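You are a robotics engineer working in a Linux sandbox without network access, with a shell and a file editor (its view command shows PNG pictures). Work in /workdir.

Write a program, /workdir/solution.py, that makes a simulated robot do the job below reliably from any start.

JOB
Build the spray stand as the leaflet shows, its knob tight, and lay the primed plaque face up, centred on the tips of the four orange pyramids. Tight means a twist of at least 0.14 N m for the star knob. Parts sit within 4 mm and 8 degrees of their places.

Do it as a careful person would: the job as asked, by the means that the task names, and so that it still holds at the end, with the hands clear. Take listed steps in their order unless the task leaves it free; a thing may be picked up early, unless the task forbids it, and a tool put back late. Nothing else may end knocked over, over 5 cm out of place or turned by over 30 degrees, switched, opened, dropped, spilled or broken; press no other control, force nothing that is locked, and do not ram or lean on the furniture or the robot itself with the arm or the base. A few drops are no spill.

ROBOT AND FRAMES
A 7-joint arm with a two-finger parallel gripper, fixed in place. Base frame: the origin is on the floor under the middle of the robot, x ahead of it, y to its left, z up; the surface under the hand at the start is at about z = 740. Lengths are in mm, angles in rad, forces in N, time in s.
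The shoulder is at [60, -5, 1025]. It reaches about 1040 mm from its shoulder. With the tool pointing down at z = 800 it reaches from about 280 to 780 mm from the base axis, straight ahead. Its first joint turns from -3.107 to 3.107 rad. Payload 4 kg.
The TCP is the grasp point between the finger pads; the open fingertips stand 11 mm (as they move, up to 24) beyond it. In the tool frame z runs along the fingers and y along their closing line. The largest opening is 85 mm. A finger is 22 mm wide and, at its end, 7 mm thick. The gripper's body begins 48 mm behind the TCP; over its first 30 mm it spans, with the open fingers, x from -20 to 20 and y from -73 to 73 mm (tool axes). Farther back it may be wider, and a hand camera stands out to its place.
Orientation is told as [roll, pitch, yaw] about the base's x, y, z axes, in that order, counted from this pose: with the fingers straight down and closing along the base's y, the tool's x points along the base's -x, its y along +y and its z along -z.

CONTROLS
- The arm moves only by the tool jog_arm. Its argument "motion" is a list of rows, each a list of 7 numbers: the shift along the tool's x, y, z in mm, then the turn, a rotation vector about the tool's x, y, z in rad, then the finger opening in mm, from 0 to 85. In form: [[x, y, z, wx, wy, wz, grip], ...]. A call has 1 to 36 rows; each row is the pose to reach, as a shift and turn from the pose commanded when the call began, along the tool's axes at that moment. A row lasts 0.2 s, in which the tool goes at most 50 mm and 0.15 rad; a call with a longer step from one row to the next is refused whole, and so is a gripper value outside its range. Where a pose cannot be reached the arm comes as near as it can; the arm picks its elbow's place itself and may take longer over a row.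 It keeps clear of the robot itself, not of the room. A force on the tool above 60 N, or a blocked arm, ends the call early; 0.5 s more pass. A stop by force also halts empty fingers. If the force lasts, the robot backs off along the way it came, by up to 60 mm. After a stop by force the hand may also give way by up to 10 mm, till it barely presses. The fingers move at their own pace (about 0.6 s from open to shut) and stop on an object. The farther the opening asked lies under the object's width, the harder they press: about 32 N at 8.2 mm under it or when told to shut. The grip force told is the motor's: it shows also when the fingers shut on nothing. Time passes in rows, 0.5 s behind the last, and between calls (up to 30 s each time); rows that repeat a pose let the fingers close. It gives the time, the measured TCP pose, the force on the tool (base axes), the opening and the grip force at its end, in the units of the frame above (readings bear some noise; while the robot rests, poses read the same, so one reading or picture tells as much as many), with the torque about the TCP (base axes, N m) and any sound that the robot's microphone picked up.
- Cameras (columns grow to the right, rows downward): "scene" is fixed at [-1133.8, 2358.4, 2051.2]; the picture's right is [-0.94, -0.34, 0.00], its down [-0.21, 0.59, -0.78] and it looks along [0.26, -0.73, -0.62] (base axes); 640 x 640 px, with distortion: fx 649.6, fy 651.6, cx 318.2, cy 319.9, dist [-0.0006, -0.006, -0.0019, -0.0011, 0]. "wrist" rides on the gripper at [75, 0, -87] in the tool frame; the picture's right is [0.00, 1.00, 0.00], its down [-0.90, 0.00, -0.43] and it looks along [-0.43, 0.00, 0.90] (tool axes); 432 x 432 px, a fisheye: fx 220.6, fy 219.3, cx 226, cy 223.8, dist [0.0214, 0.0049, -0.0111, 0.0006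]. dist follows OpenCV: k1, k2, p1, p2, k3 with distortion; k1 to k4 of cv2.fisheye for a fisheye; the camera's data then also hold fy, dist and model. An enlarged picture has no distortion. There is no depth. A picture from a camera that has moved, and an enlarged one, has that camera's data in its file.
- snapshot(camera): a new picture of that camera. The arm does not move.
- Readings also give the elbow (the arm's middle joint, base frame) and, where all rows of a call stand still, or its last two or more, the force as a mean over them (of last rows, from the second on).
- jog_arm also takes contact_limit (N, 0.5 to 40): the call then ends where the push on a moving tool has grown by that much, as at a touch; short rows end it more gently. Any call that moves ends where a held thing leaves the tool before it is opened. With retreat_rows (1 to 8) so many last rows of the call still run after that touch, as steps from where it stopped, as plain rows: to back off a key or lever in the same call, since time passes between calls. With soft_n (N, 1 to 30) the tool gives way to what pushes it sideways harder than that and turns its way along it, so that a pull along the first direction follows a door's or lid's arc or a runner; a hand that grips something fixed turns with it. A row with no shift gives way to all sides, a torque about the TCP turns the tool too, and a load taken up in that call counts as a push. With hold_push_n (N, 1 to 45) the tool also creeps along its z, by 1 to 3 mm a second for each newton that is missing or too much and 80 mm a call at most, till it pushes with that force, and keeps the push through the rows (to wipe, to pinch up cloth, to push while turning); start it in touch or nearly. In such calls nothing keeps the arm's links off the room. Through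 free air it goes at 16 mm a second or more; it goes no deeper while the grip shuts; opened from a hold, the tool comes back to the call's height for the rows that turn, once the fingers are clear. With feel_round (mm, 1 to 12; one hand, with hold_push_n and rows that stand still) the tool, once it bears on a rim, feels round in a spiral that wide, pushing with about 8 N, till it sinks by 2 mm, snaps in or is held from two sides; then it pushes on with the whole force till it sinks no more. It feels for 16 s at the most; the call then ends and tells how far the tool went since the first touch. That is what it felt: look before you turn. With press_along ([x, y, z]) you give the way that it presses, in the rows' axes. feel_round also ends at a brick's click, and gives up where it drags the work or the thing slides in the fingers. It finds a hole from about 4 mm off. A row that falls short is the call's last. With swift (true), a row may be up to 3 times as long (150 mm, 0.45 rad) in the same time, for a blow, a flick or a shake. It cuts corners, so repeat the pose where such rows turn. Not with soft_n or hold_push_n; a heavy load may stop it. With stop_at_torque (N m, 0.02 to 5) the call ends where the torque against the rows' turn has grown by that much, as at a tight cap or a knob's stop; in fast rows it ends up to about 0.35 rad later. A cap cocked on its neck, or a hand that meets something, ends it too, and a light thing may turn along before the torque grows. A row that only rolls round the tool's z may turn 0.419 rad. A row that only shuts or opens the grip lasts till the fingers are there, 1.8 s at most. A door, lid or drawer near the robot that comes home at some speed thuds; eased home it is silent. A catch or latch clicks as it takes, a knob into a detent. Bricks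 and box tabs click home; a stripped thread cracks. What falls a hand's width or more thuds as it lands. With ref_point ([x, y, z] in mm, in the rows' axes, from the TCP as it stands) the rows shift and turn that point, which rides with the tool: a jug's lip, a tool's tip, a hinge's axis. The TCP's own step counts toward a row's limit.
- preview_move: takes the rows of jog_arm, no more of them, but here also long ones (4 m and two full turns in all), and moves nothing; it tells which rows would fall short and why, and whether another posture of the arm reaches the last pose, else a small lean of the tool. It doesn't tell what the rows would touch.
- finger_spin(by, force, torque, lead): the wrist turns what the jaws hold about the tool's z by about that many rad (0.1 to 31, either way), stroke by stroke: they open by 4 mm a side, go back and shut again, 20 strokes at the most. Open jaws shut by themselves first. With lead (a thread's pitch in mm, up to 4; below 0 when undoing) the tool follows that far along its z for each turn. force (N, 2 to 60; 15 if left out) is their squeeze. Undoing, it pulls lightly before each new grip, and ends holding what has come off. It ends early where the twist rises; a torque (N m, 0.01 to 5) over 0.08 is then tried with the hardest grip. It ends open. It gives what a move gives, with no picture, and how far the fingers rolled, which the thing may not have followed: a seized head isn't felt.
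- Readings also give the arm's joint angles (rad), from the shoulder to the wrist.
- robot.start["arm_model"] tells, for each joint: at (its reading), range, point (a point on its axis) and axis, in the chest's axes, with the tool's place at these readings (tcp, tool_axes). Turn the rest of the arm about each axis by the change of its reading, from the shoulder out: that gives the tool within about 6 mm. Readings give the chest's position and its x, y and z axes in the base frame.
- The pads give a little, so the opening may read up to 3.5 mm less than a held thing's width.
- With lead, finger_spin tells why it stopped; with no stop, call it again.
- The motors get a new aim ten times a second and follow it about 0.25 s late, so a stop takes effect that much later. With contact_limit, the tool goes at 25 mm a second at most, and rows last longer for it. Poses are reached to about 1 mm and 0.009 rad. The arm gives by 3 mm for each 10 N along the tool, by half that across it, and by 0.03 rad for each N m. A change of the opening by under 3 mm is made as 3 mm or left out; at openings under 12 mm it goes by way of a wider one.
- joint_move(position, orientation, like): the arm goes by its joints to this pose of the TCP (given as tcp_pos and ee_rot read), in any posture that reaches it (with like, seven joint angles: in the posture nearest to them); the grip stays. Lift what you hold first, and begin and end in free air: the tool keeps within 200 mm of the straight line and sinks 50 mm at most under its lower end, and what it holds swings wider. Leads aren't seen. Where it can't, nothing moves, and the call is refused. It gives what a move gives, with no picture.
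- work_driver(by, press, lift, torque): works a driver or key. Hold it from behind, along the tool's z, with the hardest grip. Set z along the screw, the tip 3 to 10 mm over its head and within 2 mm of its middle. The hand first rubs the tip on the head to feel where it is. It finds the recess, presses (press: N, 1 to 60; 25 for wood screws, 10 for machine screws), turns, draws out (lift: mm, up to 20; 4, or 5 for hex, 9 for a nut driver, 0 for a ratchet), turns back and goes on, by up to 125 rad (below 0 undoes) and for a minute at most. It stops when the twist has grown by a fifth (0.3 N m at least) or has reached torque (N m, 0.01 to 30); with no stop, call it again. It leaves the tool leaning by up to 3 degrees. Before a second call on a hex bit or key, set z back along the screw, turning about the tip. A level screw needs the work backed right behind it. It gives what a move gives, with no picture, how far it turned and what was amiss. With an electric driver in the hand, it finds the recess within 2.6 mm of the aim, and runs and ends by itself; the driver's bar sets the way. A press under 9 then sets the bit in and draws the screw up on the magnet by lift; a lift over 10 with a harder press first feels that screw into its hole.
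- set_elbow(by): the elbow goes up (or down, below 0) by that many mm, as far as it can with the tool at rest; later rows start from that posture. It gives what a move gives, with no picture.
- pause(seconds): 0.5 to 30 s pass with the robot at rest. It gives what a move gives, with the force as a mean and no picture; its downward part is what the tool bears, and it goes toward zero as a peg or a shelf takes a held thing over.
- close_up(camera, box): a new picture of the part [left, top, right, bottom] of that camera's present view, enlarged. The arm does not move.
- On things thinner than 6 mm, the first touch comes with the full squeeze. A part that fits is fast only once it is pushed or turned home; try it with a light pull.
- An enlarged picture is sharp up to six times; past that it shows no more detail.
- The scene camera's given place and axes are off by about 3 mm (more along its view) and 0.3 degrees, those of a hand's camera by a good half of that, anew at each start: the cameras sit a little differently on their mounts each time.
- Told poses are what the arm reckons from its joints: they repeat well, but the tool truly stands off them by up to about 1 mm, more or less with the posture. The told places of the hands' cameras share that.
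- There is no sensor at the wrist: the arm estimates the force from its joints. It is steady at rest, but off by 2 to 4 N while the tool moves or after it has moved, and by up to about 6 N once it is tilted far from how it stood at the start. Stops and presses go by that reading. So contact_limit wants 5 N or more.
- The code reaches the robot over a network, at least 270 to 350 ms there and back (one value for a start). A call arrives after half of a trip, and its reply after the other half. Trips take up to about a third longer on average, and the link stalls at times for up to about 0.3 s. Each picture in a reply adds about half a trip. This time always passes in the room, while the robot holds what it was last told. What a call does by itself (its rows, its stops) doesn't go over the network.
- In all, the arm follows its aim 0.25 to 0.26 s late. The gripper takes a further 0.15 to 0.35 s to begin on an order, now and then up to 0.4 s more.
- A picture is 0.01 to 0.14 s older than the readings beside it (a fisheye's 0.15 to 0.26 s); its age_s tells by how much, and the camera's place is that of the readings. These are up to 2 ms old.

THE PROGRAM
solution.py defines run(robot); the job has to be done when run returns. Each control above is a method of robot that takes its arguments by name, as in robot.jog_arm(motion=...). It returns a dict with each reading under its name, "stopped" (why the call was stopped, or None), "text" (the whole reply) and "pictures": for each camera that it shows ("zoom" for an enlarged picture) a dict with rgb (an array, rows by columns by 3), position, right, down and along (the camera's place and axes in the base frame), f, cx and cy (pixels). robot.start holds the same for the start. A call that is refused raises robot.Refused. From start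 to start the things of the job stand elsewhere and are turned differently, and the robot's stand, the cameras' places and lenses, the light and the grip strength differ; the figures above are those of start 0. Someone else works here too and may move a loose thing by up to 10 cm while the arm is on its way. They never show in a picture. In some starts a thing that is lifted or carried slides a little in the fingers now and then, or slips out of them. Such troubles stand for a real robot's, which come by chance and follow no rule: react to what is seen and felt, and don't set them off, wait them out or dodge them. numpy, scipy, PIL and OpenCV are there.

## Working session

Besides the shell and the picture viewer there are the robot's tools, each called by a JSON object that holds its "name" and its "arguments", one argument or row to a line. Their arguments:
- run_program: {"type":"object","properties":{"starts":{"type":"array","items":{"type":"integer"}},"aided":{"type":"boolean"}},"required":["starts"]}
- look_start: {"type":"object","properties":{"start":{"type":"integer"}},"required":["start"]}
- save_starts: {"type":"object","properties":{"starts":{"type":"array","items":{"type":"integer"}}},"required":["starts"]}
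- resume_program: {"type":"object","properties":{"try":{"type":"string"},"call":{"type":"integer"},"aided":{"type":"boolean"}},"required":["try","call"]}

Start 0 reads:
clock: 0.0
tcp_pos: [477.7, -195.5, 1004.7]
ee_rot: [0.0, 0.0, 0.0]
wrist_force: [0.0, 0.0, 0.0]
moment: [0.0, 0.0, 0.0]
finger_gap: 85.1
finger_force: 0.0
joint angles: [0.012, 0.443, 0.684, 1.511, -0.286, 1.29, -2.436]
elbow: [244.0, -5.1, 1403.3]
chest position: [0.1, 0.1, 1024.9]
chest axes: [[1.0, 0.0, 0.0], [0.0, 1.0, 0.0], [0.0, 0.0, 1.0]]
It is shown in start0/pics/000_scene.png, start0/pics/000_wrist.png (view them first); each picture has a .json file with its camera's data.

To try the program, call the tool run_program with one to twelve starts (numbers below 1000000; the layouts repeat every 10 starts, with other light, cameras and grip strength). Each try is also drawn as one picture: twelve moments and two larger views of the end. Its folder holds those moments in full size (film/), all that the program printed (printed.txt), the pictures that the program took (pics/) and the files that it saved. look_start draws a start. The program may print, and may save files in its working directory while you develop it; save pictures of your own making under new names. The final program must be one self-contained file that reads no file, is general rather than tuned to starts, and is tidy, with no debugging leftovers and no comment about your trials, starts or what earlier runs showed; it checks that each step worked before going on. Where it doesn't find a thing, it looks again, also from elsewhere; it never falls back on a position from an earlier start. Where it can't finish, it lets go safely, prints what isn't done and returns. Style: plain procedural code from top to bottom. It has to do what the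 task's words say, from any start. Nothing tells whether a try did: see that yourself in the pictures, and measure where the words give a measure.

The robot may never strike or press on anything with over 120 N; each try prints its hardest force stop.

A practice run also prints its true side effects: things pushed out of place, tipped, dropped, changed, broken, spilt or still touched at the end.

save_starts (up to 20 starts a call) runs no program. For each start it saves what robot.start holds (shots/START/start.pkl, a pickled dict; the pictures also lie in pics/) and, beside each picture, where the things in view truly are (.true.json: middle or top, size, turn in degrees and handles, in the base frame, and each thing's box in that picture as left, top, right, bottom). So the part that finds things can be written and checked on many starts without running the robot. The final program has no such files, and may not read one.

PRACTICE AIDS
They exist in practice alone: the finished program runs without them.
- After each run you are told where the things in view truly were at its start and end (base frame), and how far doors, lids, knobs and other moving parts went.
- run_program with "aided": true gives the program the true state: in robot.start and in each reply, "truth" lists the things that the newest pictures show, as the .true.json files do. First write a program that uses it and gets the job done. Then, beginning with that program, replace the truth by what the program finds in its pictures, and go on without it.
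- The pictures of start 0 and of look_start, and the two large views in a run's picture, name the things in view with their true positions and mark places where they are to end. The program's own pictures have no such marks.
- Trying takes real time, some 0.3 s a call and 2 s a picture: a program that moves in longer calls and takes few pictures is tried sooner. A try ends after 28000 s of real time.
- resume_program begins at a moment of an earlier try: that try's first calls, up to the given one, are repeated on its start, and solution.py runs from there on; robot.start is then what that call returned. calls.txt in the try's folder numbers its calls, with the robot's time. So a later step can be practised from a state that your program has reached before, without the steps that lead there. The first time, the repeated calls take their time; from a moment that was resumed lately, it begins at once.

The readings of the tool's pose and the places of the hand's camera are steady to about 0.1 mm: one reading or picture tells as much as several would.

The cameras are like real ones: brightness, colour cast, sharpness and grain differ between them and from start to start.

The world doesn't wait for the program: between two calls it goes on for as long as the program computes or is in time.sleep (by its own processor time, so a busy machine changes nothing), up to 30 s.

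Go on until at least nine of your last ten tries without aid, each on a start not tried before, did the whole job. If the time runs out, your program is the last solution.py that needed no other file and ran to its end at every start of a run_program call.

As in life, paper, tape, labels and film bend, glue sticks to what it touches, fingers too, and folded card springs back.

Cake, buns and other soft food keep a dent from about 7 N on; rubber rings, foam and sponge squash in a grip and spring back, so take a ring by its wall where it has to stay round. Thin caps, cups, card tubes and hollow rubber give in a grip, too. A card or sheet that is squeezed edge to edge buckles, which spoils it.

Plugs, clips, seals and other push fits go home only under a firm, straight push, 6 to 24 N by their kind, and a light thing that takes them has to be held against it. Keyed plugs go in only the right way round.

```bash
cd /workdir; ls -laR . | head -50; cat start0/pics/*.json; nproc; free -g; python3 -c "import cv2, numpy, scipy; print(cv2.__version__, numpy.__version__, scipy.__version__)"
```

```text
.:
total 16
drwxr-xr-x  4 agent agent 4096 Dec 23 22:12 .
drwxr-xr-x 22 root  root  4096 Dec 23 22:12 ..
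drwxr-xr-x  2 agent agent 4096 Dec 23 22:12 pics
drwxr-xr-x  3 agent agent 4096 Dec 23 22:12 start0

./pics:
total 8
drwxr-xr-x 2 agent agent 4096 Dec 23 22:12 .
drwxr-xr-x 4 agent agent 4096 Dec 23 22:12 ..

./start0:
total 12
drwxr-xr-x 3 agent agent 4096 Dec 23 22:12 .
drwxr-xr-x 4 agent agent 4096 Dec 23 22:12 ..
drwxr-xr-x 2 agent agent 4096 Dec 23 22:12 pics

./start0/pics:
total 816
drwxr-xr-x 2 agent agent   4096 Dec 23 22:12 .
drwxr-xr-x 3 agent agent   4096 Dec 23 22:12 ..
-rw-r--r-- 1 agent agent    279 Jan  1  1970 000_scene.json
-rw-r--r-- 1 agent agent 570846 Jan  1  1970 000_scene.png
-rw-r--r-- 1 agent agent    271 Jan  1  1970 000_wrist.json
-rw-r--r-- 1 agent agent 245741 Jan  1  1970 000_wrist.png
{"position": [-1133.8, 2358.4, 2051.2], "right": [-0.941, -0.3383, 0.0], "down": [-0.2113, 0.5878, -0.7809], "along": [0.2642, -0.7349, -0.6247], "f": 649.6, "cx": 318.2, "cy": 319.9, "fy": 651.6, "dist": [-0.0006, -0.006, -0.0019, -0.0011, 0], "model": "radial", "age_s": 0.097}{"position": [402.5, -196.0, 1092.9], "right": [-0.0009, 1.0, -0.0015], "down": [0.9025, 0.0014, 0.4309], "along": [0.4309, -0.001, -0.9025], "f": 220.6, "cx": 226.0, "cy": 223.8, "fy": 219.3, "dist": [0.0214, 0.0049, -0.0111, 0.0006], "model": "fisheye", "age_s": 0.211}2
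               total        used        free      shared  buff/cache   available
Mem:               3           0           3           0           0           3
Swap:              0           0           0
4.12.0 2.3.5 1.16.1
```

View /workdir/start0/pics/000_scene.png

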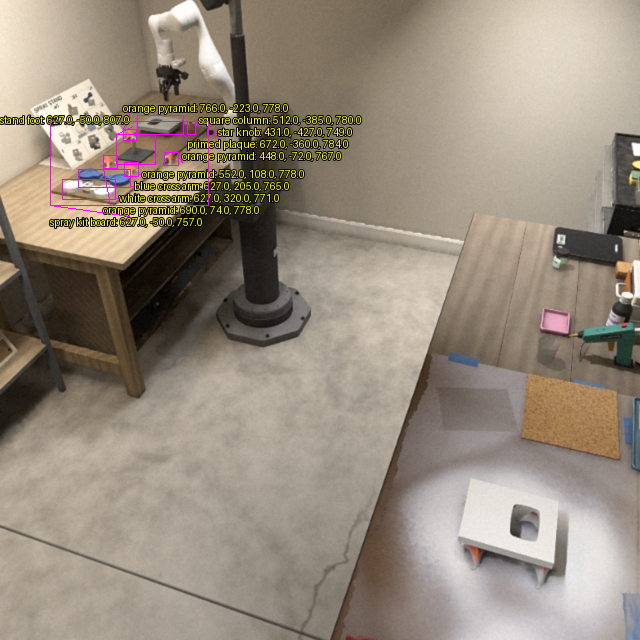

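View /workdir/start0/pics/000_wrist.png

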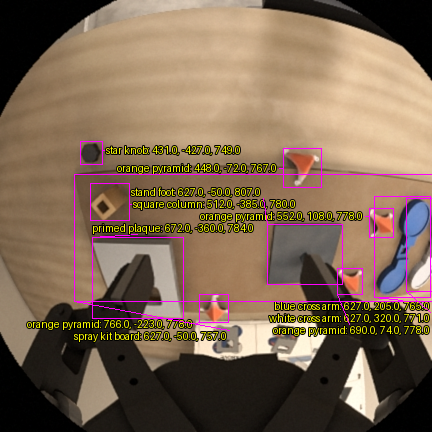

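{"name": "save_starts", "arguments": {
  "starts": [0,1,2,3,4,5,6,7,8,9]
}}

```text
shots/0: start.pkl, pics/000_scene.true.json, pics/000_wrist.true.json
shots/1: start.pkl, pics/000_scene.true.json, pics/000_wrist.true.json
shots/2: start.pkl, pics/000_scene.true.json, pics/000_wrist.true.json
shots/3: start.pkl, pics/000_scene.true.json, pics/000_wrist.true.json
shots/4: start.pkl, pics/000_scene.true.json, pics/000_wrist.true.json
shots/5: start.pkl, pics/000_scene.true.json, pics/000_wrist.true.json
shots/6: start.pkl, pics/000_scene.true.json, pics/000_wrist.true.json
shots/7: start.pkl, pics/000_scene.true.json, pics/000_wrist.true.json
shots/8: start.pkl, pics/000_scene.true.json, pics/000_wrist.true.json
shots/9: start.pkl, pics/000_scene.true.json, pics/000_wrist.true.json
```

```bash
cd /workdir; ls -R shots | head -30; cat shots/0/pics/*.true.json; python3 -c "
import pickle
d=pickle.load(open('shots/0/start.pkl','rb'))
for k,v in d.items():
    if k=='pictures':
        for c,p in v.items(): print(c,{a:(b if a!='rgb' else b.shape) for a,b in p.items()})
    else: print(k,v)
"
```

```text
shots:
0
1
2
3
4
5
6
7
8
9

shots/0:
pics
start.pkl

shots/0/pics:
000_scene.json
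000_scene.png
000_scene.true.json
000_wrist.json
000_wrist.png
000_wrist.true.json

shots/1:
pics
start.pkl

shots/1/pics:
000_scene.json
{"time_s": 0.0, "things": [{"name": "square column", "centre": [512.0, -385.0, 780.0], "size": [34.0, 34.0, 50.0], "yaw": 33.0, "tilt": 0, "foot_top_z": [755.0, 805.0], "box": [187, 121, 195, 134]}, {"name": "blue cross arm", "centre": [627.0, 205.0, 765.0], "size": [243.0, 83.0, 20.0], "yaw": 0.0, "tilt": 0, "foot_top_z": [755.0, 775.0], "box": [78, 169, 130, 187]}, {"name": "white cross arm", "centre": [627.0, 320.0, 771.0], "size": [243.0, 83.0, 32.0], "yaw": 0.0, "tilt": 0, "foot_top_z": [755.0, 787.0], "box": [62, 179, 115, 199]}, {"name": "orange pyramid", "centre": [552.0, 108.0, 778.0], "size": [60.0, 63.0, 47.0], "yaw": 120.0, "tilt": 0, "foot_top_z": [755.0, 802.0], "box": [124, 162, 138, 176]}, {"name": "orange pyramid", "centre": [448.0, -72.0, 767.0], "size": [60.0, 63.0, 47.0], "yaw": 117.0, "tilt": 19, "foot_top_z": [731.0, 803.0], "box": [164, 152, 178, 165]}, {"name": "orange pyramid", "centre": [766.0, -223.0, 778.0], "size": [60.0, 63.0, 47.0], "yaw": -58.0, "tilt": 0, "foot_top_z": [755.0, 802.0], "box": [123, 129, 136, 140]}, {"name": "orange pyramid", "centre": [690.0, 74.0, 778.0], "size": [60.0, 63.0, 47.0], "yaw": 121.0, "tilt": 0, "foot_top_z": [755.0, 802.0], "box": [103, 155, 117, 168]}, {"name": "primed plaque", "centre": [672.0, -360.0, 784.0], "size": [146.0, 178.0, 19.0], "yaw": -90.0, "tilt": 0, "foot_top_z": [775.0, 794.0], "box": [137, 115, 183, 134]}, {"name": "star knob", "centre": [431.0, -427.0, 749.0], "size": [36.0, 34.0, 18.0], "yaw": 26.0, "tilt": 0, "foot_top_z": [740.0, 758.0], "box": [207, 129, 214, 135]}, {"name": "stand foot", "centre": [627.0, -50.0, 807.0], "size": [130.0, 130.0, 105.0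], "yaw": -90.0, "tilt": 0, "foot_top_z": [755.0, 860.0], "box": [116, 134, 155, 164]}, {"name": "spray kit board", "centre": [627.0, -50.0, 757.0], "size": [840.0, 320.0, 35.0], "yaw": -90.0, "tilt": 0, "foot_top_z": [740.0, 775.0], "box": [50, 121, 208, 205]}]}{"time_s": 0.0, "things": [{"name": "square column", "centre": [512.0, -385.0, 780.0], "size": [34.0, 34.0, 50.0], "yaw": 33.0, "tilt": 0, "foot_top_z": [755.0, 805.0], "box": [90, 183, 129, 220]}, {"name": "blue cross arm", "centre": [627.0, 205.0, 765.0], "size": [243.0, 83.0, 20.0], "yaw": 0.0, "tilt": 0, "foot_top_z": [755.0, 775.0], "box": [374, 196, 430, 297]}, {"name": "white cross arm", "centre": [627.0, 320.0, 771.0], "size": [243.0, 83.0, 32.0], "yaw": 0.0, "tilt": 0, "foot_top_z": [755.0, 787.0], "box": [406, 198, 455, 291]}, {"name": "orange pyramid", "centre": [552.0, 108.0, 778.0], "size": [60.0, 63.0, 47.0], "yaw": 120.0, "tilt": 0, "foot_top_z": [755.0, 802.0], "box": [369, 208, 393, 237]}, {"name": "orange pyramid", "centre": [448.0, -72.0, 767.0], "size": [60.0, 63.0, 47.0], "yaw": 117.0, "tilt": 19, "foot_top_z": [731.0, 803.0], "box": [283, 148, 321, 187]}, {"name": "orange pyramid", "centre": [766.0, -223.0, 778.0], "size": [60.0, 63.0, 47.0], "yaw": -58.0, "tilt": 0, "foot_top_z": [755.0, 802.0], "box": [199, 294, 228, 322]}, {"name": "orange pyramid", "centre": [690.0, 74.0, 778.0], "size": [60.0, 63.0, 47.0], "yaw": 121.0, "tilt": 0, "foot_top_z": [755.0, 802.0], "box": [337, 268, 362, 294]}, {"name": "primed plaque", "centre": [672.0, -360.0, 784.0], "size": [146.0, 178.0, 19.0], "yaw": -90.0, "tilt": 0, "foot_top_z": [775.0, 794.0], "box": [92, 237, 183, 318]}, {"name": "star knob", "centre": [431.0, -427.0, 749.0], "size": [36.0, 34.0, 18.0], "yaw": 26.0, "tilt": 0, "foot_top_z": [740.0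, 758.0], "box": [80, 141, 102, 164]}, {"name": "stand foot", "centre": [627.0, -50.0, 807.0], "size": [130.0, 130.0, 105.0], "yaw": -90.0, "tilt": 0, "foot_top_z": [755.0, 860.0], "box": [267, 224, 342, 284]}, {"name": "spray kit board", "centre": [627.0, -50.0, 757.0], "size": [840.0, 320.0, 35.0], "yaw": -90.0, "tilt": 0, "foot_top_z": [740.0, 775.0], "box": [74, 174, 458, 301]}]}stopped None
text clock: 0.0
tcp_pos: [477.7, -195.5, 1004.7]
ee_rot: [0.0, 0.0, 0.0]
wrist_force: [0.0, 0.0, 0.0]
moment: [0.0, 0.0, 0.0]
finger_gap: 85.1
finger_force: 0.0
joint angles: [0.012, 0.443, 0.684, 1.511, -0.286, 1.29, -2.436]
elbow: [244.0, -5.1, 1403.3]
chest position: [0.1, 0.1, 1024.9]
chest axes: [[1.0, 0.0, 0.0], [0.0, 1.0, 0.0], [0.0, 0.0, 1.0]]
clock 0.0
tcp_pos [477.7, -195.5, 1004.7]
ee_rot [0.0, 0.0, 0.0]
wrist_force [0.0, 0.0, 0.0]
moment [0.0, 0.0, 0.0]
finger_gap 85.1
finger_force 0.0
joint angles [0.012, 0.443, 0.684, 1.511, -0.286, 1.29, -2.436]
elbow [244.0, -5.1, 1403.3]
chest position [0.1, 0.1, 1024.9]
chest axes [[1.0, 0.0, 0.0], [0.0, 1.0, 0.0], [0.0, 0.0, 1.0]]
scene {'position': array([-1133.8,  2358.4,  2051.2]), 'right': array([-0.941 , -0.3383,  0.    ]), 'down': array([-0.2113,  0.5878, -0.7809]), 'along': array([ 0.2642, -0.7349, -0.6247]), 'f': 649.6, 'cx': 318.2, 'cy': 319.9, 'fy': 651.6, 'dist': array([-0.0006, -0.006 , -0.0019, -0.0011,  0.    ]), 'model': 'radial', 'age_s': 0.097, 'rgb': (640, 640, 3)}
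wrist {'position': array([ 402.5, -196. , 1092.9]), 'right': array([-9.0e-04,  1.0e+00, -1.5e-03]), 'down': array([0.9025, 0.0014, 0.4309]), 'along': array([ 0.4309, -0.001 , -0.9025]), 'f': 220.6, 'cx': 226.0, 'cy': 223.8, 'fy': 219.3, 'dist': array([ 0.0214,  0.0049, -0.0111,  0.0006]), 'model': 'fisheye', 'age_s': 0.211, 'rgb': (432, 432, 3)}
arm_model {'at': [0.01152, 0.44314, 0.68504, 1.51093, -0.28606, 1.2898, -2.43596], 'range': [[-3.05433, 3.05433], [-2.19911, 2.19911], [-3.05433, 3.05433], [0.03491, 2.53073], [-3.05433, 3.05433], [-2.04204, 2.04204], [-3.05433, 3.05433]], 'point': [[60.0, 0.0, -128.4], [60.1, -5.4, 0.0], [150.3, -10.7, 190.1], [244.1, -4.7, 378.4], [400.2, -129.6, 318.8], [477.7, -195.5, 289.4], [477.8, -195.3, 122.0]], 'axis': [[0.0, 0.0, 1.0], [-0.0116, 0.9999, 0.0], [-0.4288, -0.005, -0.9034], [0.5626, 0.781, -0.2713], [-0.7313, 0.6231, 0.2774], [0.6485, 0.7612, -0.0002], [0.0001, 0.0001, 1.0]], 'slides': [False, False, False, False, False, False, False], 'tcp': [477.8, -195.4, -20.1], 'tool_axes': [[-1.0, 0.0, 0.0001], [0.0, 1.0, -0.0001], [-0.0001, -0.0001, -1.0]]}
```

```bash
cd /workdir; python3 -c "
import json,pickle
for s in range(10):
    d=pickle.load(open(f'shots/{s}/start.pkl','rb'))
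    print('START',s,d['tcp_pos'],d['ee_rot'],d['chest position'], d['pictures']['scene']['position'], d['joint angles'], d['arm_model']['point'][1])
    w=d['pictures']['wrist']; print('   ',w['f'],w['fy'],w['cx'],w['cy'],w['dist'],w['rgb'].shape,w['position'],w['along'])
    seen={}
    for c in ['scene','wrist']:
        for t in json.load(open(f'shots/{s}/pics/000_{c}.true.json'))['things']:
            seen[(t['name'],tuple(t['centre']))]=t
    for k,t in seen.items(): print('   ',t['name'],t['centre'],t['size'],t['yaw'],t['tilt'],t['foot_top_z'], {a:b for a,b in t.items() if a not in ('name','centre','size','yaw','tilt','foot_top_z','box')})
"
python3 -c "
import cv2,numpy as np
ims=[cv2.imread(f'/workdir/shots/{s}/pics/000_wrist.png') for s in range(10)]
ims=[cv2.resize(i,(432,432)) for i in ims]+[np.zeros((432,432,3),np.uint8)]*2
cv2.imwrite('/workdir/pics/w.png',np.vstack([np.hstack(ims[i*4:i*4+4]) for i in range(3)]))
ims=[cv2.imread(f'/workdir/shots/{s}/pics/000_scene.png') for s in range(10)]
ims=[cv2.resize(i,(480,480)) for i in ims]+[np.zeros((480,480,3),np.uint8)]*2
cv2.imwrite('/workdir/pics/s.png',np.vstack([np.hstack(ims[i*4:i*4+4]) for i in range(3)]))
"
```

```text
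START 0 [477.7, -195.5, 1004.7] [0.0, 0.0, 0.0] [0.1, 0.1, 1024.9] [-1133.8  2358.4  2051.2] [0.012, 0.443, 0.684, 1.511, -0.286, 1.29, -2.436] [60.1, -5.4, 0.0]
    220.6 219.3 226.0 223.8 [ 0.0214  0.0049 -0.0111  0.0006] (432, 432, 3) [ 402.5 -196.  1092.9] [ 0.4309 -0.001  -0.9025]
    square column [512.0, -385.0, 780.0] [34.0, 34.0, 50.0] 33.0 0 [755.0, 805.0] {}
    blue cross arm [627.0, 205.0, 765.0] [243.0, 83.0, 20.0] 0.0 0 [755.0, 775.0] {}
    white cross arm [627.0, 320.0, 771.0] [243.0, 83.0, 32.0] 0.0 0 [755.0, 787.0] {}
    orange pyramid [552.0, 108.0, 778.0] [60.0, 63.0, 47.0] 120.0 0 [755.0, 802.0] {}
    orange pyramid [448.0, -72.0, 767.0] [60.0, 63.0, 47.0] 117.0 19 [731.0, 803.0] {}
    orange pyramid [766.0, -223.0, 778.0] [60.0, 63.0, 47.0] -58.0 0 [755.0, 802.0] {}
    orange pyramid [690.0, 74.0, 778.0] [60.0, 63.0, 47.0] 121.0 0 [755.0, 802.0] {}
    primed plaque [672.0, -360.0, 784.0] [146.0, 178.0, 19.0] -90.0 0 [775.0, 794.0] {}
    star knob [431.0, -427.0, 749.0] [36.0, 34.0, 18.0] 26.0 0 [740.0, 758.0] {}
    stand foot [627.0, -50.0, 807.0] [130.0, 130.0, 105.0] -90.0 0 [755.0, 860.0] {}
    spray kit board [627.0, -50.0, 757.0] [840.0, 320.0, 35.0] -90.0 0 [740.0, 775.0] {}
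START 1 [537.8, -78.2, 1033.7] [0.0, 0.0, 0.0] [0.1, -0.2, 1024.8] [-1140.8  3073.   1352.2] [0.283, 0.489, 0.738, 1.363, -0.325, 1.414, -2.695] [61.5, -5.2, 0.0]
    220.6 219.3 226.0 223.8 [ 0.0214  0.0049 -0.0111  0.0006] (432, 432, 3) [ 463.   -78.  1121.6] [ 0.4302 -0.001  -0.9027]
    square column [416.0, -354.0, 765.0] [34.0, 34.0, 50.0] -171.0 0 [740.0, 790.0] {}
    blue cross arm [627.0, 205.0, 765.0] [243.0, 83.0, 20.0] 0.0 0 [755.0, 775.0] {}
    white cross arm [627.0, 320.0, 771.0] [243.0, 83.0, 32.0] 0.0 0 [755.0, 787.0] {}
    orange pyramid [552.0, 108.0, 778.0] [60.0, 63.0, 47.0] 120.0 0 [755.0, 802.0] {}
    orange pyramid [512.0, -47.0, 778.0] [60.0, 63.0, 47.0] -174.0 0 [755.0, 802.0] {}
    orange pyramid [709.0, -222.0, 778.0] [60.0, 63.0, 47.0] 15.0 0 [755.0, 802.0] {}
    orange pyramid [747.0, -63.0, 778.0] [60.0, 63.0, 47.0] -157.0 0 [755.0, 802.0] {}
    primed plaque [672.0, -360.0, 784.0] [146.0, 178.0, 19.0] -90.0 0 [775.0, 794.0] {}
    star knob [436.0, -277.0, 749.0] [36.0, 34.0, 18.0] 95.0 0 [740.0, 758.0] {}
    stand foot [627.0, -50.0, 807.0] [130.0, 130.0, 105.0] -90.0 0 [755.0, 860.0] {}
    spray kit board [627.0, -50.0, 757.0] [840.0, 320.0, 35.0] -90.0 0 [740.0, 775.0] {}
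    spray stand leaflet [928.0, -61.0, 873.0] [420.0, 193.0, 265.0] -89.0 0 [740.0, 1005.0] {}
START 2 [441.2, -129.7, 1101.1] [0.0, 0.0, 0.0] [-0.0, 0.1, 1024.8] [-580.3 2534.  1831.6] [-0.005, 0.216, 0.422, 1.45, -0.089, 1.492, -2.716] [60.0, -5.4, 0.0]
    220.6 219.3 226.0 223.8 [ 0.0214  0.0049 -0.0111  0.0006] (432, 432, 3) [ 366.7 -129.3 1188.9] [ 4.326e-01  3.000e-04 -9.016e-01]
    square column [472.0, -624.0, 757.0] [34.0, 34.0, 50.0] 9.0 90 [740.0, 774.0] {}
    blue cross arm [627.0, 105.0, 765.0] [243.0, 83.0, 20.0] 0.0 0 [755.0, 775.0] {}
    white cross arm [627.0, 220.0, 771.0] [243.0, 83.0, 32.0] 0.0 0 [755.0, 787.0] {}
    orange pyramid [552.0, 8.0, 778.0] [60.0, 63.0, 47.0] 120.0 0 [755.0, 802.0] {}
    orange pyramid [408.0, -301.0, 763.0] [60.0, 63.0, 47.0] 175.0 0 [740.0, 787.0] {}
    orange pyramid [773.0, -232.0, 776.0] [60.0, 63.0, 47.0] 127.0 20 [739.0, 813.0] {}
    orange pyramid [757.0, -42.0, 778.0] [60.0, 63.0, 47.0] -161.0 0 [755.0, 802.0] {}
    primed plaque [672.0, -460.0, 784.0] [146.0, 178.0, 19.0] -90.0 0 [775.0, 794.0] {}
    star knob [424.0, -417.0, 749.0] [36.0, 34.0, 18.0] -27.0 0 [740.0, 758.0] {}
    stand foot [627.0, -150.0, 807.0] [130.0, 130.0, 105.0] -90.0 0 [755.0, 860.0] {}
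    spray kit board [627.0, -150.0, 757.0] [840.0, 320.0, 35.0] -90.0 0 [740.0, 775.0] {}
START 3 [451.0, 233.0, 1095.3] [0.0, 0.0, 0.0] [0.0, -0.0, 1024.8] [-1659.1  2477.8  2195.9] [0.276, 0.374, -0.401, 1.267, 0.143, 1.529, 2.482] [61.5, -5.2, 0.0]
    220.6 219.3 226.0 223.8 [ 0.0214  0.0049 -0.0111  0.0006] (432, 432, 3) [ 377.   233.3 1183.3] [ 4.300e-01  5.000e-04 -9.028e-01]
    square column [490.0, -262.0, 780.0] [34.0, 34.0, 50.0] -36.0 0 [755.0, 805.0] {}
    blue cross arm [627.0, 205.0, 765.0] [243.0, 83.0, 20.0] 0.0 0 [755.0, 775.0] {}
    white cross arm [627.0, 320.0, 771.0] [243.0, 83.0, 32.0] 0.0 0 [755.0, 787.0] {}
    orange pyramid [552.0, 108.0, 778.0] [60.0, 63.0, 47.0] 120.0 0 [755.0, 802.0] {}
    orange pyramid [497.0, 16.0, 778.0] [60.0, 63.0, 47.0] -2.0 0 [755.0, 802.0] {}
    orange pyramid [659.0, -198.0, 778.0] [60.0, 63.0, 47.0] -103.0 0 [755.0, 802.0] {}
    orange pyramid [697.0, 83.0, 778.0] [60.0, 63.0, 47.0] -39.0 0 [755.0, 802.0] {}
    primed plaque [672.0, -360.0, 784.0] [146.0, 178.0, 19.0] -90.0 0 [775.0, 794.0] {}
    star knob [452.0, -334.0, 752.0] [36.0, 34.0, 18.0] 70.0 25 [735.0, 770.0] {}
START 4 [439.5, 188.3, 1004.2] [0.0, 0.0, 0.0] [0.1, 0.0, 1024.7] [-1232.8  2452.9  1303.6] [-0.002, 0.387, -0.651, 1.604, 0.244, 1.234, 2.447] [60.0, -5.4, 0.0]
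    220.6 219.3 226.0 223.8 [ 0.0214  0.0049 -0.0111  0.0006] (432, 432, 3) [ 363.6  188.9 1092. ] [ 0.4304  0.001  -0.9026]
    square column [505.0, -440.0, 780.0] [34.0, 34.0, 50.0] -54.0 0 [755.0, 805.0] {}
    blue cross arm [627.0, 55.0, 765.0] [243.0, 83.0, 20.0] 0.0 0 [755.0, 775.0] {}
    white cross arm [627.0, 170.0, 771.0] [243.0, 83.0, 32.0] 0.0 0 [755.0, 787.0] {}
    orange pyramid [552.0, -42.0, 778.0] [60.0, 63.0, 47.0] 120.0 0 [755.0, 802.0] {}
    orange pyramid [457.0, -223.0, 774.0] [60.0, 63.0, 47.0] 66.0 20 [738.0, 810.0] {}
    orange pyramid [663.0, -330.0, 778.0] [60.0, 63.0, 47.0] -108.0 0 [755.0, 802.0] {}
    orange pyramid [734.0, -54.0, 778.0] [60.0, 63.0, 47.0] -121.0 0 [755.0, 802.0] {}
    primed plaque [672.0, -510.0, 784.0] [146.0, 178.0, 19.0] -90.0 0 [775.0, 794.0] {}
    star knob [457.0, -521.0, 757.0] [36.0, 34.0, 18.0] 109.0 58 [731.0, 782.0] {}Traceback (most recent call last):
  File "<string>", line 11, in <module>
    for k,t in seen.items(): print('   ',t['name'],t['centre'],t['size'],t['yaw'],t['tilt'],t['foot_top_z'], {a:b for a,b in t.items() if a not in ('name','centre','size','yaw','tilt','foot_top_z','box')})
                                                               ~^^^^^^^^
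KeyError: 'size'
```

View /workdir/pics/w.png

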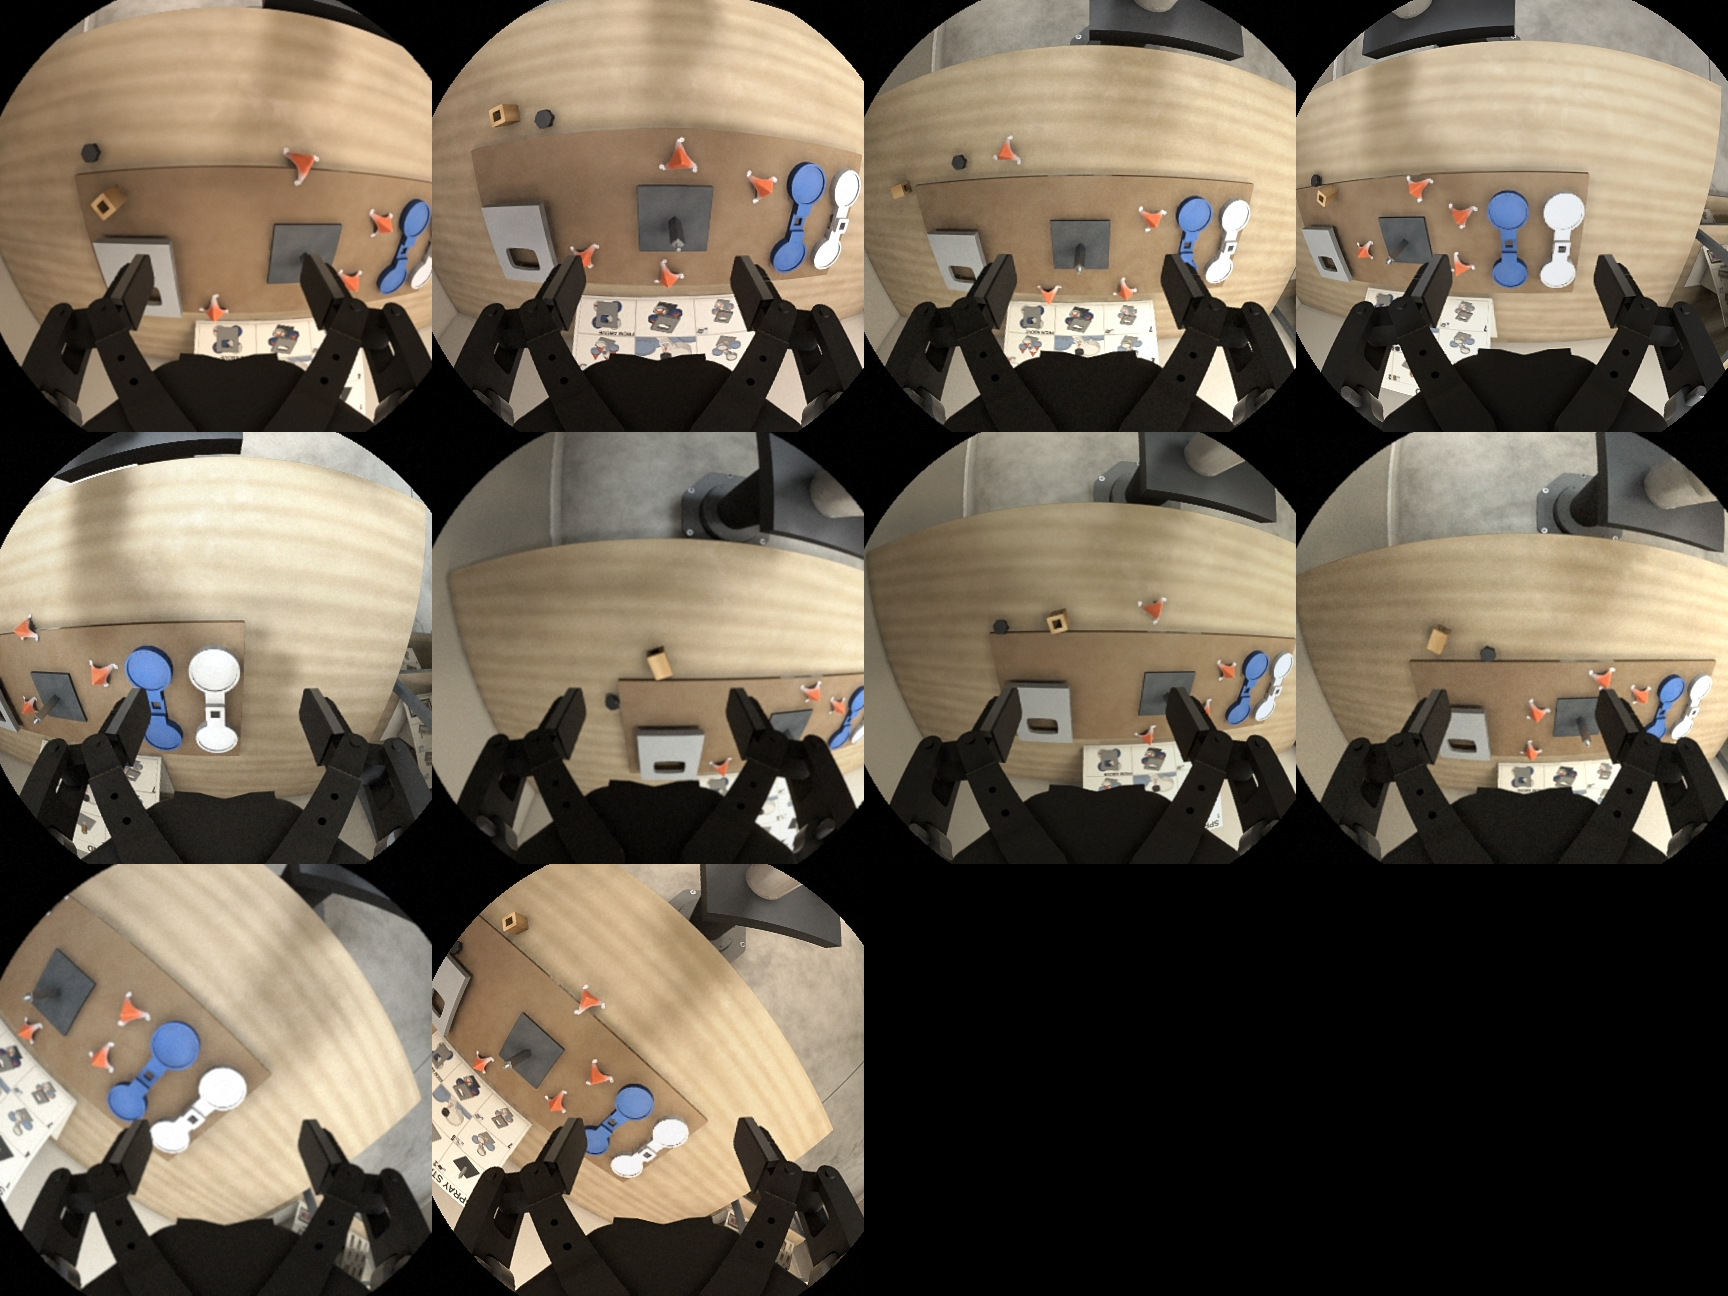

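View /workdir/pics/s.png

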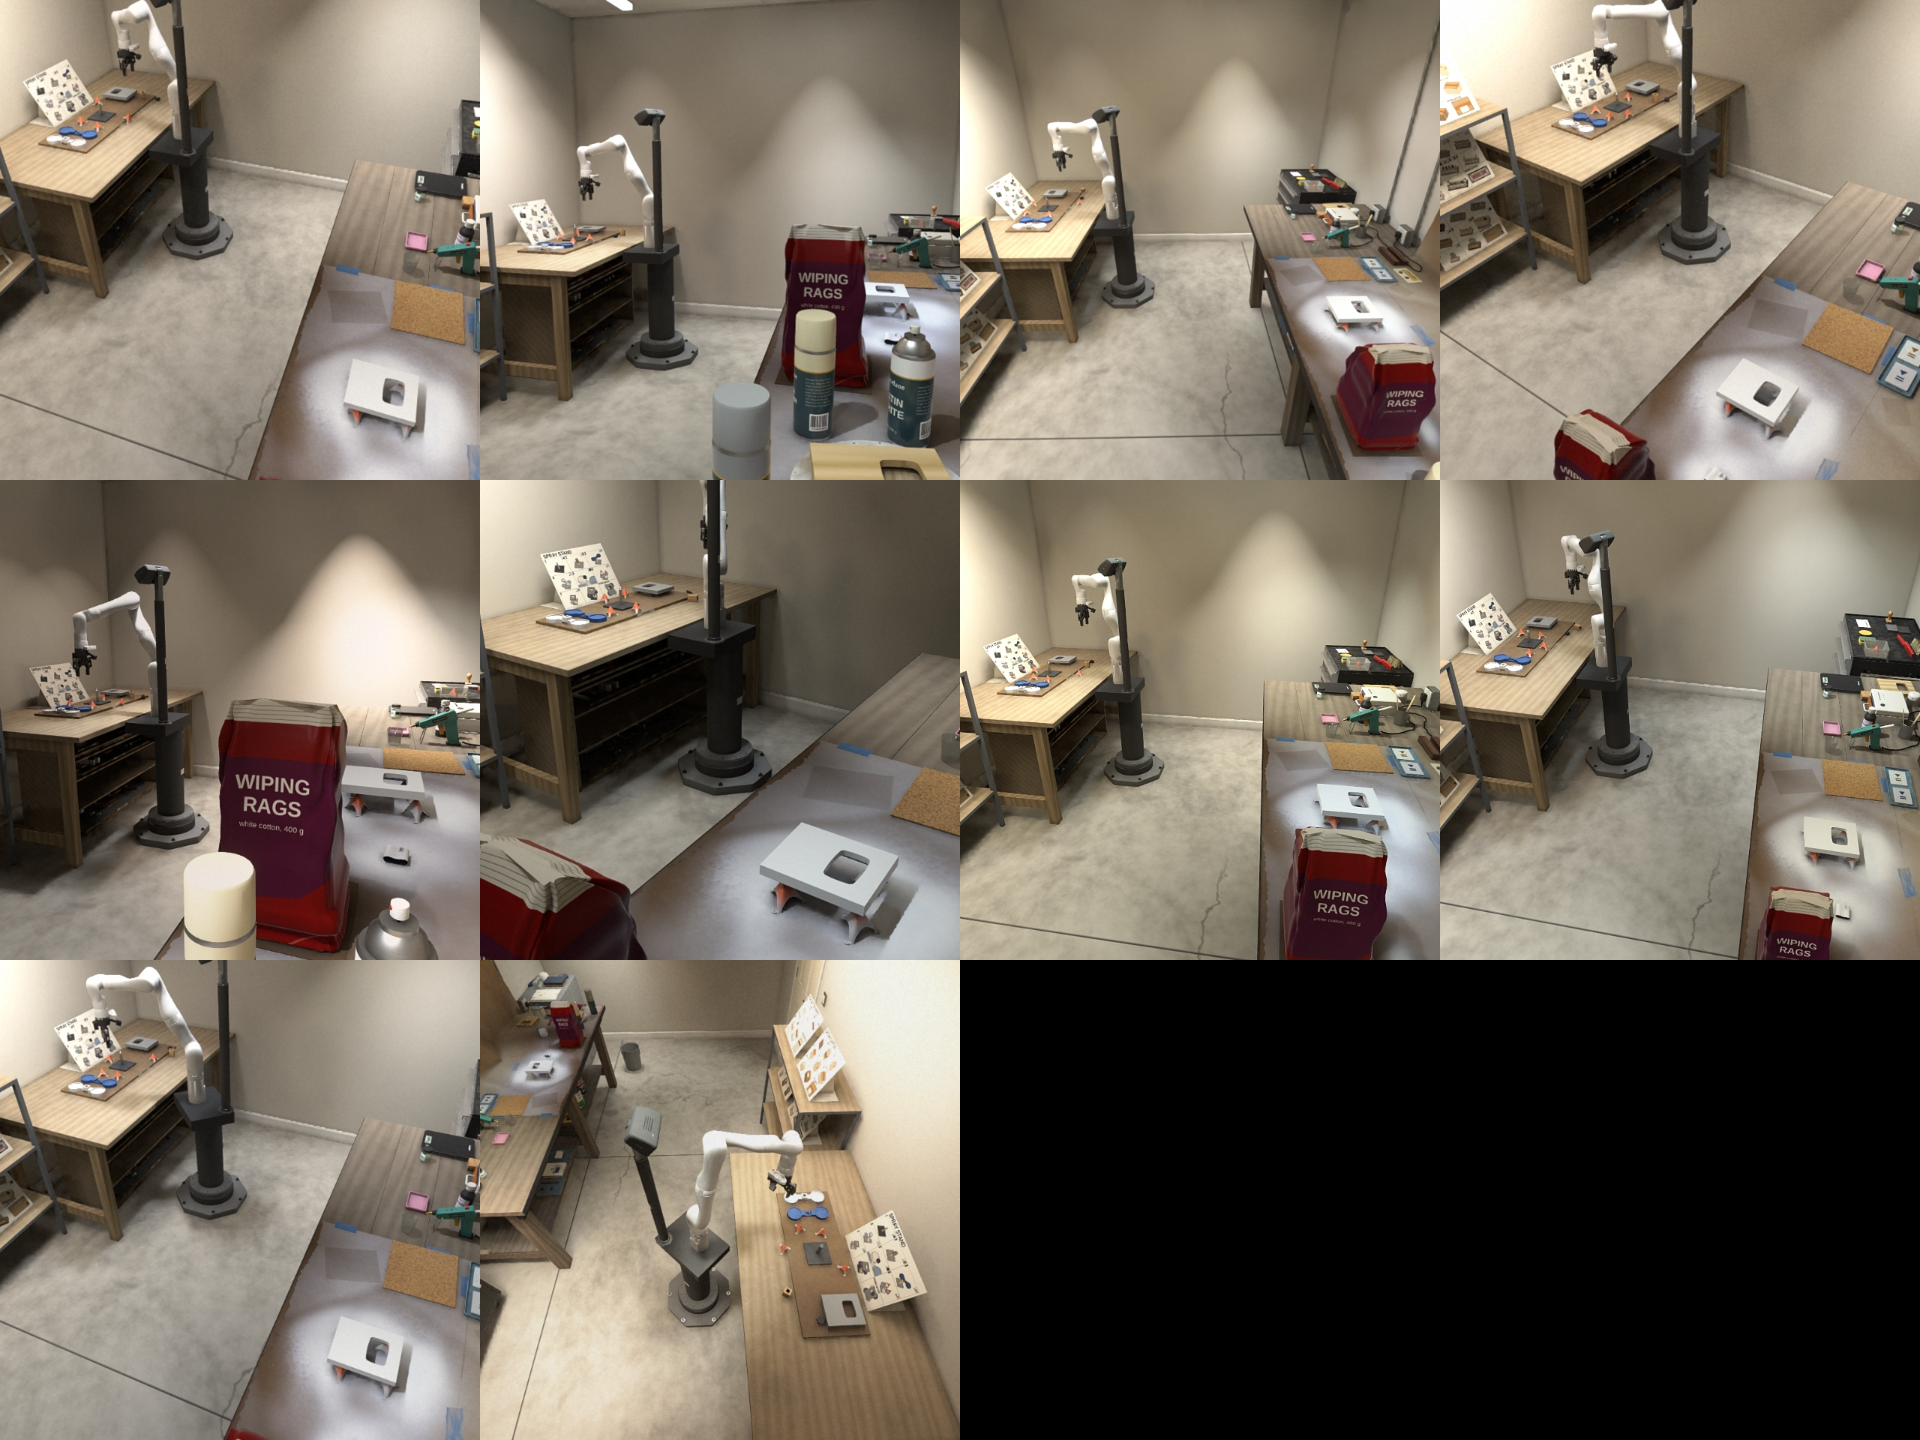

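```bash
cd /workdir; python3 -c "
import json,pickle
for s in range(4,10):
    d=pickle.load(open(f'shots/{s}/start.pkl','rb'))
    print('START',s,d['tcp_pos'],d['ee_rot'], d['joint angles'])
    seen={}
    for c in ['scene','wrist']:
        for t in json.load(open(f'shots/{s}/pics/000_{c}.true.json'))['things']:
            t.pop('box')
            seen[str(t)]=t
    for k,t in seen.items(): print('   ',*[v if a!='size' else '' for a,v in t.items()])
"
```

```text
START 4 [439.5, 188.3, 1004.2] [0.0, 0.0, 0.0] [-0.002, 0.387, -0.651, 1.604, 0.244, 1.234, 2.447]Traceback (most recent call last):
  File "<string>", line 9, in <module>
    t.pop('box')
    ~~~~~^^^^^^^
KeyError: 'box'
```

{"name": "look_start", "arguments": {
  "start": 9
}}

```text
clock: 0.0
tcp_pos: [401.3, -224.1, 1102.2]
ee_rot: [0.0, 0.002, 0.002]
wrist_force: [0.0, 0.0, 0.0]
moment: [0.0, 0.0, 0.0]
finger_gap: 85.1
finger_force: 0.2
joint angles: [-0.148, 0.243, 0.579, 1.431, -0.131, 1.508, -2.417]
elbow: [162.1, -21.8, 1432.0]
chest position: [0.0, 0.1, 1024.9]
chest axes: [[1.0, -0.0002, 0.0], [0.0002, 1.0, 0.0], [0.0, 0.0, 1.0]]
pictures: runs/002_start9/pics/000_scene.png, runs/002_start9/pics/000_wrist.png
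```

```bash
cd /workdir; python3 -c "
import json,pickle
for s in range(4,10):
    d=pickle.load(open(f'shots/{s}/start.pkl','rb'))
    print('START',s,d['tcp_pos'],d['ee_rot'], d['joint angles'])
    seen={}
    for c in ['scene','wrist']:
        for t in json.load(open(f'shots/{s}/pics/000_{c}.true.json'))['things']:
            t.pop('box',0)
            seen[str(t)]=t
    for k,t in seen.items(): print('   ',*[v if a!='size' else '' for a,v in t.items()])
"
```

```text
START 4 [439.5, 188.3, 1004.2] [0.0, 0.0, 0.0] [-0.002, 0.387, -0.651, 1.604, 0.244, 1.234, 2.447]
    square column [505.0, -440.0, 780.0]  -54.0 0 [755.0, 805.0]
    blue cross arm [627.0, 55.0, 765.0]  0.0 0 [755.0, 775.0]
    white cross arm [627.0, 170.0, 771.0]  0.0 0 [755.0, 787.0]
    orange pyramid [552.0, -42.0, 778.0]  120.0 0 [755.0, 802.0]
    orange pyramid [457.0, -223.0, 774.0]  66.0 20 [738.0, 810.0]
    orange pyramid [663.0, -330.0, 778.0]  -108.0 0 [755.0, 802.0]
    orange pyramid [734.0, -54.0, 778.0]  -121.0 0 [755.0, 802.0]
    primed plaque [672.0, -510.0, 784.0]  -90.0 0 [775.0, 794.0]
    star knob [457.0, -521.0, 757.0]  109.0 58 [731.0, 782.0]
    brown carton left bottom flap [417.0, 90.0, 609.0] [[382.0, 63.0, 610.0]] turns [0.0, -1.0, 0.03] [460.0, 90.0, 609.0] 0.0 [90.0, 0.0]
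    blue button box [397.0, 345.0, 629.0]  -90.0 0 [615.0, 643.0]
    order board [507.0, 310.0, 607.0]  -90.0 0 [600.0, 615.0]
    brown carton front bottom flap [413.0, 55.0, 602.0] [[378.0, 94.0, 602.0]] turns [0.0, 1.0, 0.0] [456.0, 55.0, 602.0] 0.0 [90.0, 0.0]
START 5 [310.0, -339.8, 1037.9] [0.0, 0.0, 0.0] [-0.93, 0.284, 0.014, 1.548, -0.003, 1.309, -2.197]
    square column [424.0, -335.0, 757.0]  110.0 90 [740.0, 774.0]
    blue cross arm [627.0, 255.0, 765.0]  0.0 0 [755.0, 775.0]
    white cross arm [627.0, 370.0, 771.0]  0.0 0 [755.0, 787.0]
    orange pyramid [552.0, 158.0, 778.0]  120.0 0 [755.0, 802.0]
    orange pyramid [504.0, 25.0, 778.0]  -104.0 0 [755.0, 802.0]
    orange pyramid [752.0, -157.0, 778.0]  21.0 0 [755.0, 802.0]
    orange pyramid [762.0, -27.0, 778.0]  -90.0 0 [755.0, 802.0]
    primed plaque [672.0, -310.0, 784.0]  -90.0 0 [775.0, 794.0]
    star knob [523.0, -435.0, 753.0]  -9.0 33 [733.0, 773.0]
START 6 [388.7, -237.9, 1106.4] [0.0, 0.0, 0.0] [-0.323, 0.222, 0.401, 1.424, -0.087, 1.513, -2.421]
    square column [438.0, -304.0, 765.0]  -166.0 0 [740.0, 790.0]
    blue cross arm [627.0, 205.0, 765.0]  0.0 0 [755.0, 775.0]
    white cross arm [627.0, 320.0, 771.0]  0.0 0 [755.0, 787.0]
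    orange pyramid [552.0, 108.0, 778.0]  120.0 0 [755.0, 802.0]
    orange pyramid [410.0, -105.0, 763.0]  141.0 0 [740.0, 787.0]
    orange pyramid [771.0, -84.0, 778.0]  -81.0 0 [755.0, 802.0]
    orange pyramid [689.0, 70.0, 778.0]  -75.0 0 [755.0, 802.0]
    primed plaque [672.0, -360.0, 784.0]  -90.0 0 [775.0, 794.0]
    star knob [453.0, -436.0, 753.0]  88.0 26 [737.0, 769.0]
START 7 [323.4, -299.5, 1096.0] [0.0, 0.002, 0.0] [-0.831, 0.206, 0.028, 1.464, -0.005, 1.471, -2.285]
    square column [410.0, -478.0, 757.0]  -119.0 90 [740.0, 774.0]
    blue cross arm [627.0, 105.0, 765.0]  0.0 0 [755.0, 775.0]
    white cross arm [627.0, 220.0, 771.0]  0.0 0 [755.0, 787.0]
    orange pyramid [552.0, 8.0, 778.0]  120.0 0 [755.0, 802.0]
    orange pyramid [509.0, -108.0, 778.0]  15.0 0 [755.0, 802.0]
    orange pyramid [742.0, -277.0, 778.0]  -167.0 0 [755.0, 802.0]
    orange pyramid [596.0, -269.0, 778.0]  -148.0 0 [755.0, 802.0]
    primed plaque [672.0, -460.0, 784.0]  -90.0 0 [775.0, 794.0]
    star knob [449.0, -373.0, 749.0]  -50.0 0 [740.0, 758.0]
START 8 [476.9, -261.0, 1044.2] [0.0, -0.002, 0.0] [-0.223, 0.471, 0.56, 1.304, -0.246, 1.433, -2.374]
    square column [28.0, -643.0, 765.0]  -111.0 0 [740.0, 790.0]
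    blue cross arm [553.0, -404.0, 765.0]  -45.0 0 [755.0, 775.0]
    white cross arm [634.0, -323.0, 771.0]  -45.0 0 [755.0, 787.0]
    orange pyramid [431.0, -420.0, 778.0]  75.0 0 [755.0, 802.0]
    orange pyramid [161.0, -596.0, 778.0]  89.0 0 [755.0, 802.0]
    orange pyramid [435.0, -695.0, 778.0]  -136.0 0 [755.0, 802.0]
    orange pyramid [507.0, -497.0, 778.0]  147.0 0 [755.0, 802.0]
    primed plaque [185.0, -836.0, 784.0]  -135.0 0 [775.0, 794.0]
    stand foot [373.0, -585.0, 807.0]  -135.0 0 [755.0, 860.0]
START 9 [401.3, -224.1, 1102.2] [0.0, 0.002, 0.002] [-0.148, 0.243, 0.579, 1.431, -0.131, 1.508, -2.417]
    square column [152.0, -520.0, 765.0]  -80.0 0 [740.0, 790.0]
    blue cross arm [624.0, -334.0, 765.0]  -45.0 0 [755.0, 775.0]
    white cross arm [705.0, -253.0, 771.0]  -45.0 0 [755.0, 787.0]
    orange pyramid [502.0, -349.0, 778.0]  75.0 0 [755.0, 802.0]
    orange pyramid [341.0, -353.0, 767.0]  77.0 19 [731.0, 803.0]
    orange pyramid [458.0, -673.0, 778.0]  -135.0 0 [755.0, 802.0]
    orange pyramid [572.0, -459.0, 778.0]  24.0 0 [755.0, 802.0]
    primed plaque [256.0, -765.0, 784.0]  -135.0 0 [775.0, 794.0]
    star knob [149.0, -715.0, 764.0]  -7.0 0 [755.0, 773.0]
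    stand foot [443.0, -514.0, 807.0]  -135.0 0 [755.0, 860.0]
```

View /workdir/runs/002_start9/pics/000_scene.png

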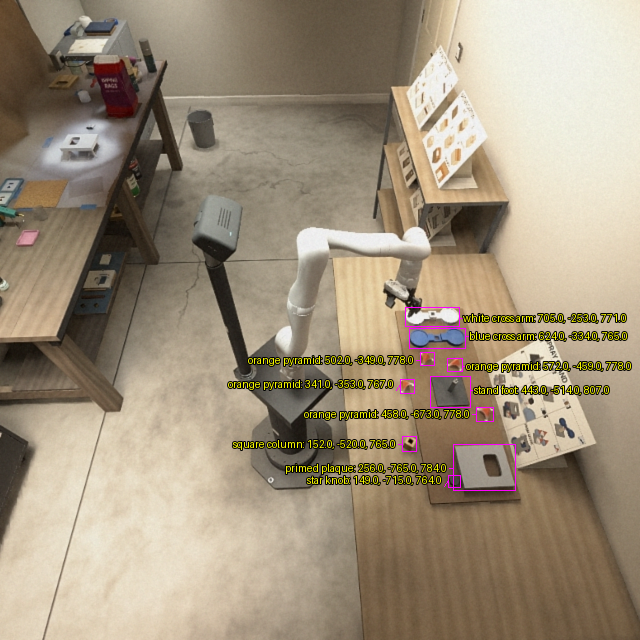

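```bash
mkdir -p /workdir/dev; cd /workdir; cat > dev/base.py <<'EOF'
import numpy as np, cv2, pickle
from scipy.spatial.transform import Rotation as Rot
R0=np.diag([-1.,1,-1])
S={}
def Rrpy(r,p,y): return Rot.from_euler('xyz',[r,p,y]).as_matrix()@R0
def pose(r): return np.array(r['tcp_pos'],float), Rrpy(*r['ee_rot'])
def goto(robot,p,R,grip=None,step=45,rstep=0.14,**kw):
    if grip is not None: S['grip']=grip
    p0,Ra=pose(S['r'])
    d=Ra.T@(np.array(p,float)-p0); w=Rot.from_matrix(Ra.T@R).as_rotvec()
    n=int(max(1,np.ceil(np.linalg.norm(d)/step),np.ceil(np.linalg.norm(w)/rstep)))
    rows=[[*map(float,d*k/n),*map(float,w*k/n),S['grip']] for k in range(1,n+1)]
    S['r']=robot.jog_arm(motion=rows,**kw)
    return S['r']
EOF
cat dev/base.py > solution.py; cat >> solution.py <<'EOF'
def run(robot):
    S['r']=robot.start; S['grip']=85
    out=[]
    r=goto(robot,[690,-61,1060],Rrpy(0,-0.75,0))
    print(r['text']); print(r.keys(), r['pictures'].keys())
    r=robot.snapshot(camera='wrist'); print(r['text'])
    r=robot.close_up(camera='wrist',box=[86,60,366,340]); print(r['text']); 
    z=r['pictures']['zoom']; print({k:(v if k!='rgb' else v.shape) for k,v in z.items()})
    for y in (120,190,260):
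        for x in (130,226,322):
            r=robot.close_up(camera='wrist',box=[x-55,y-55,x+55,y+55])
    print(r['text'])
EOF
```

```text
(no output)
```

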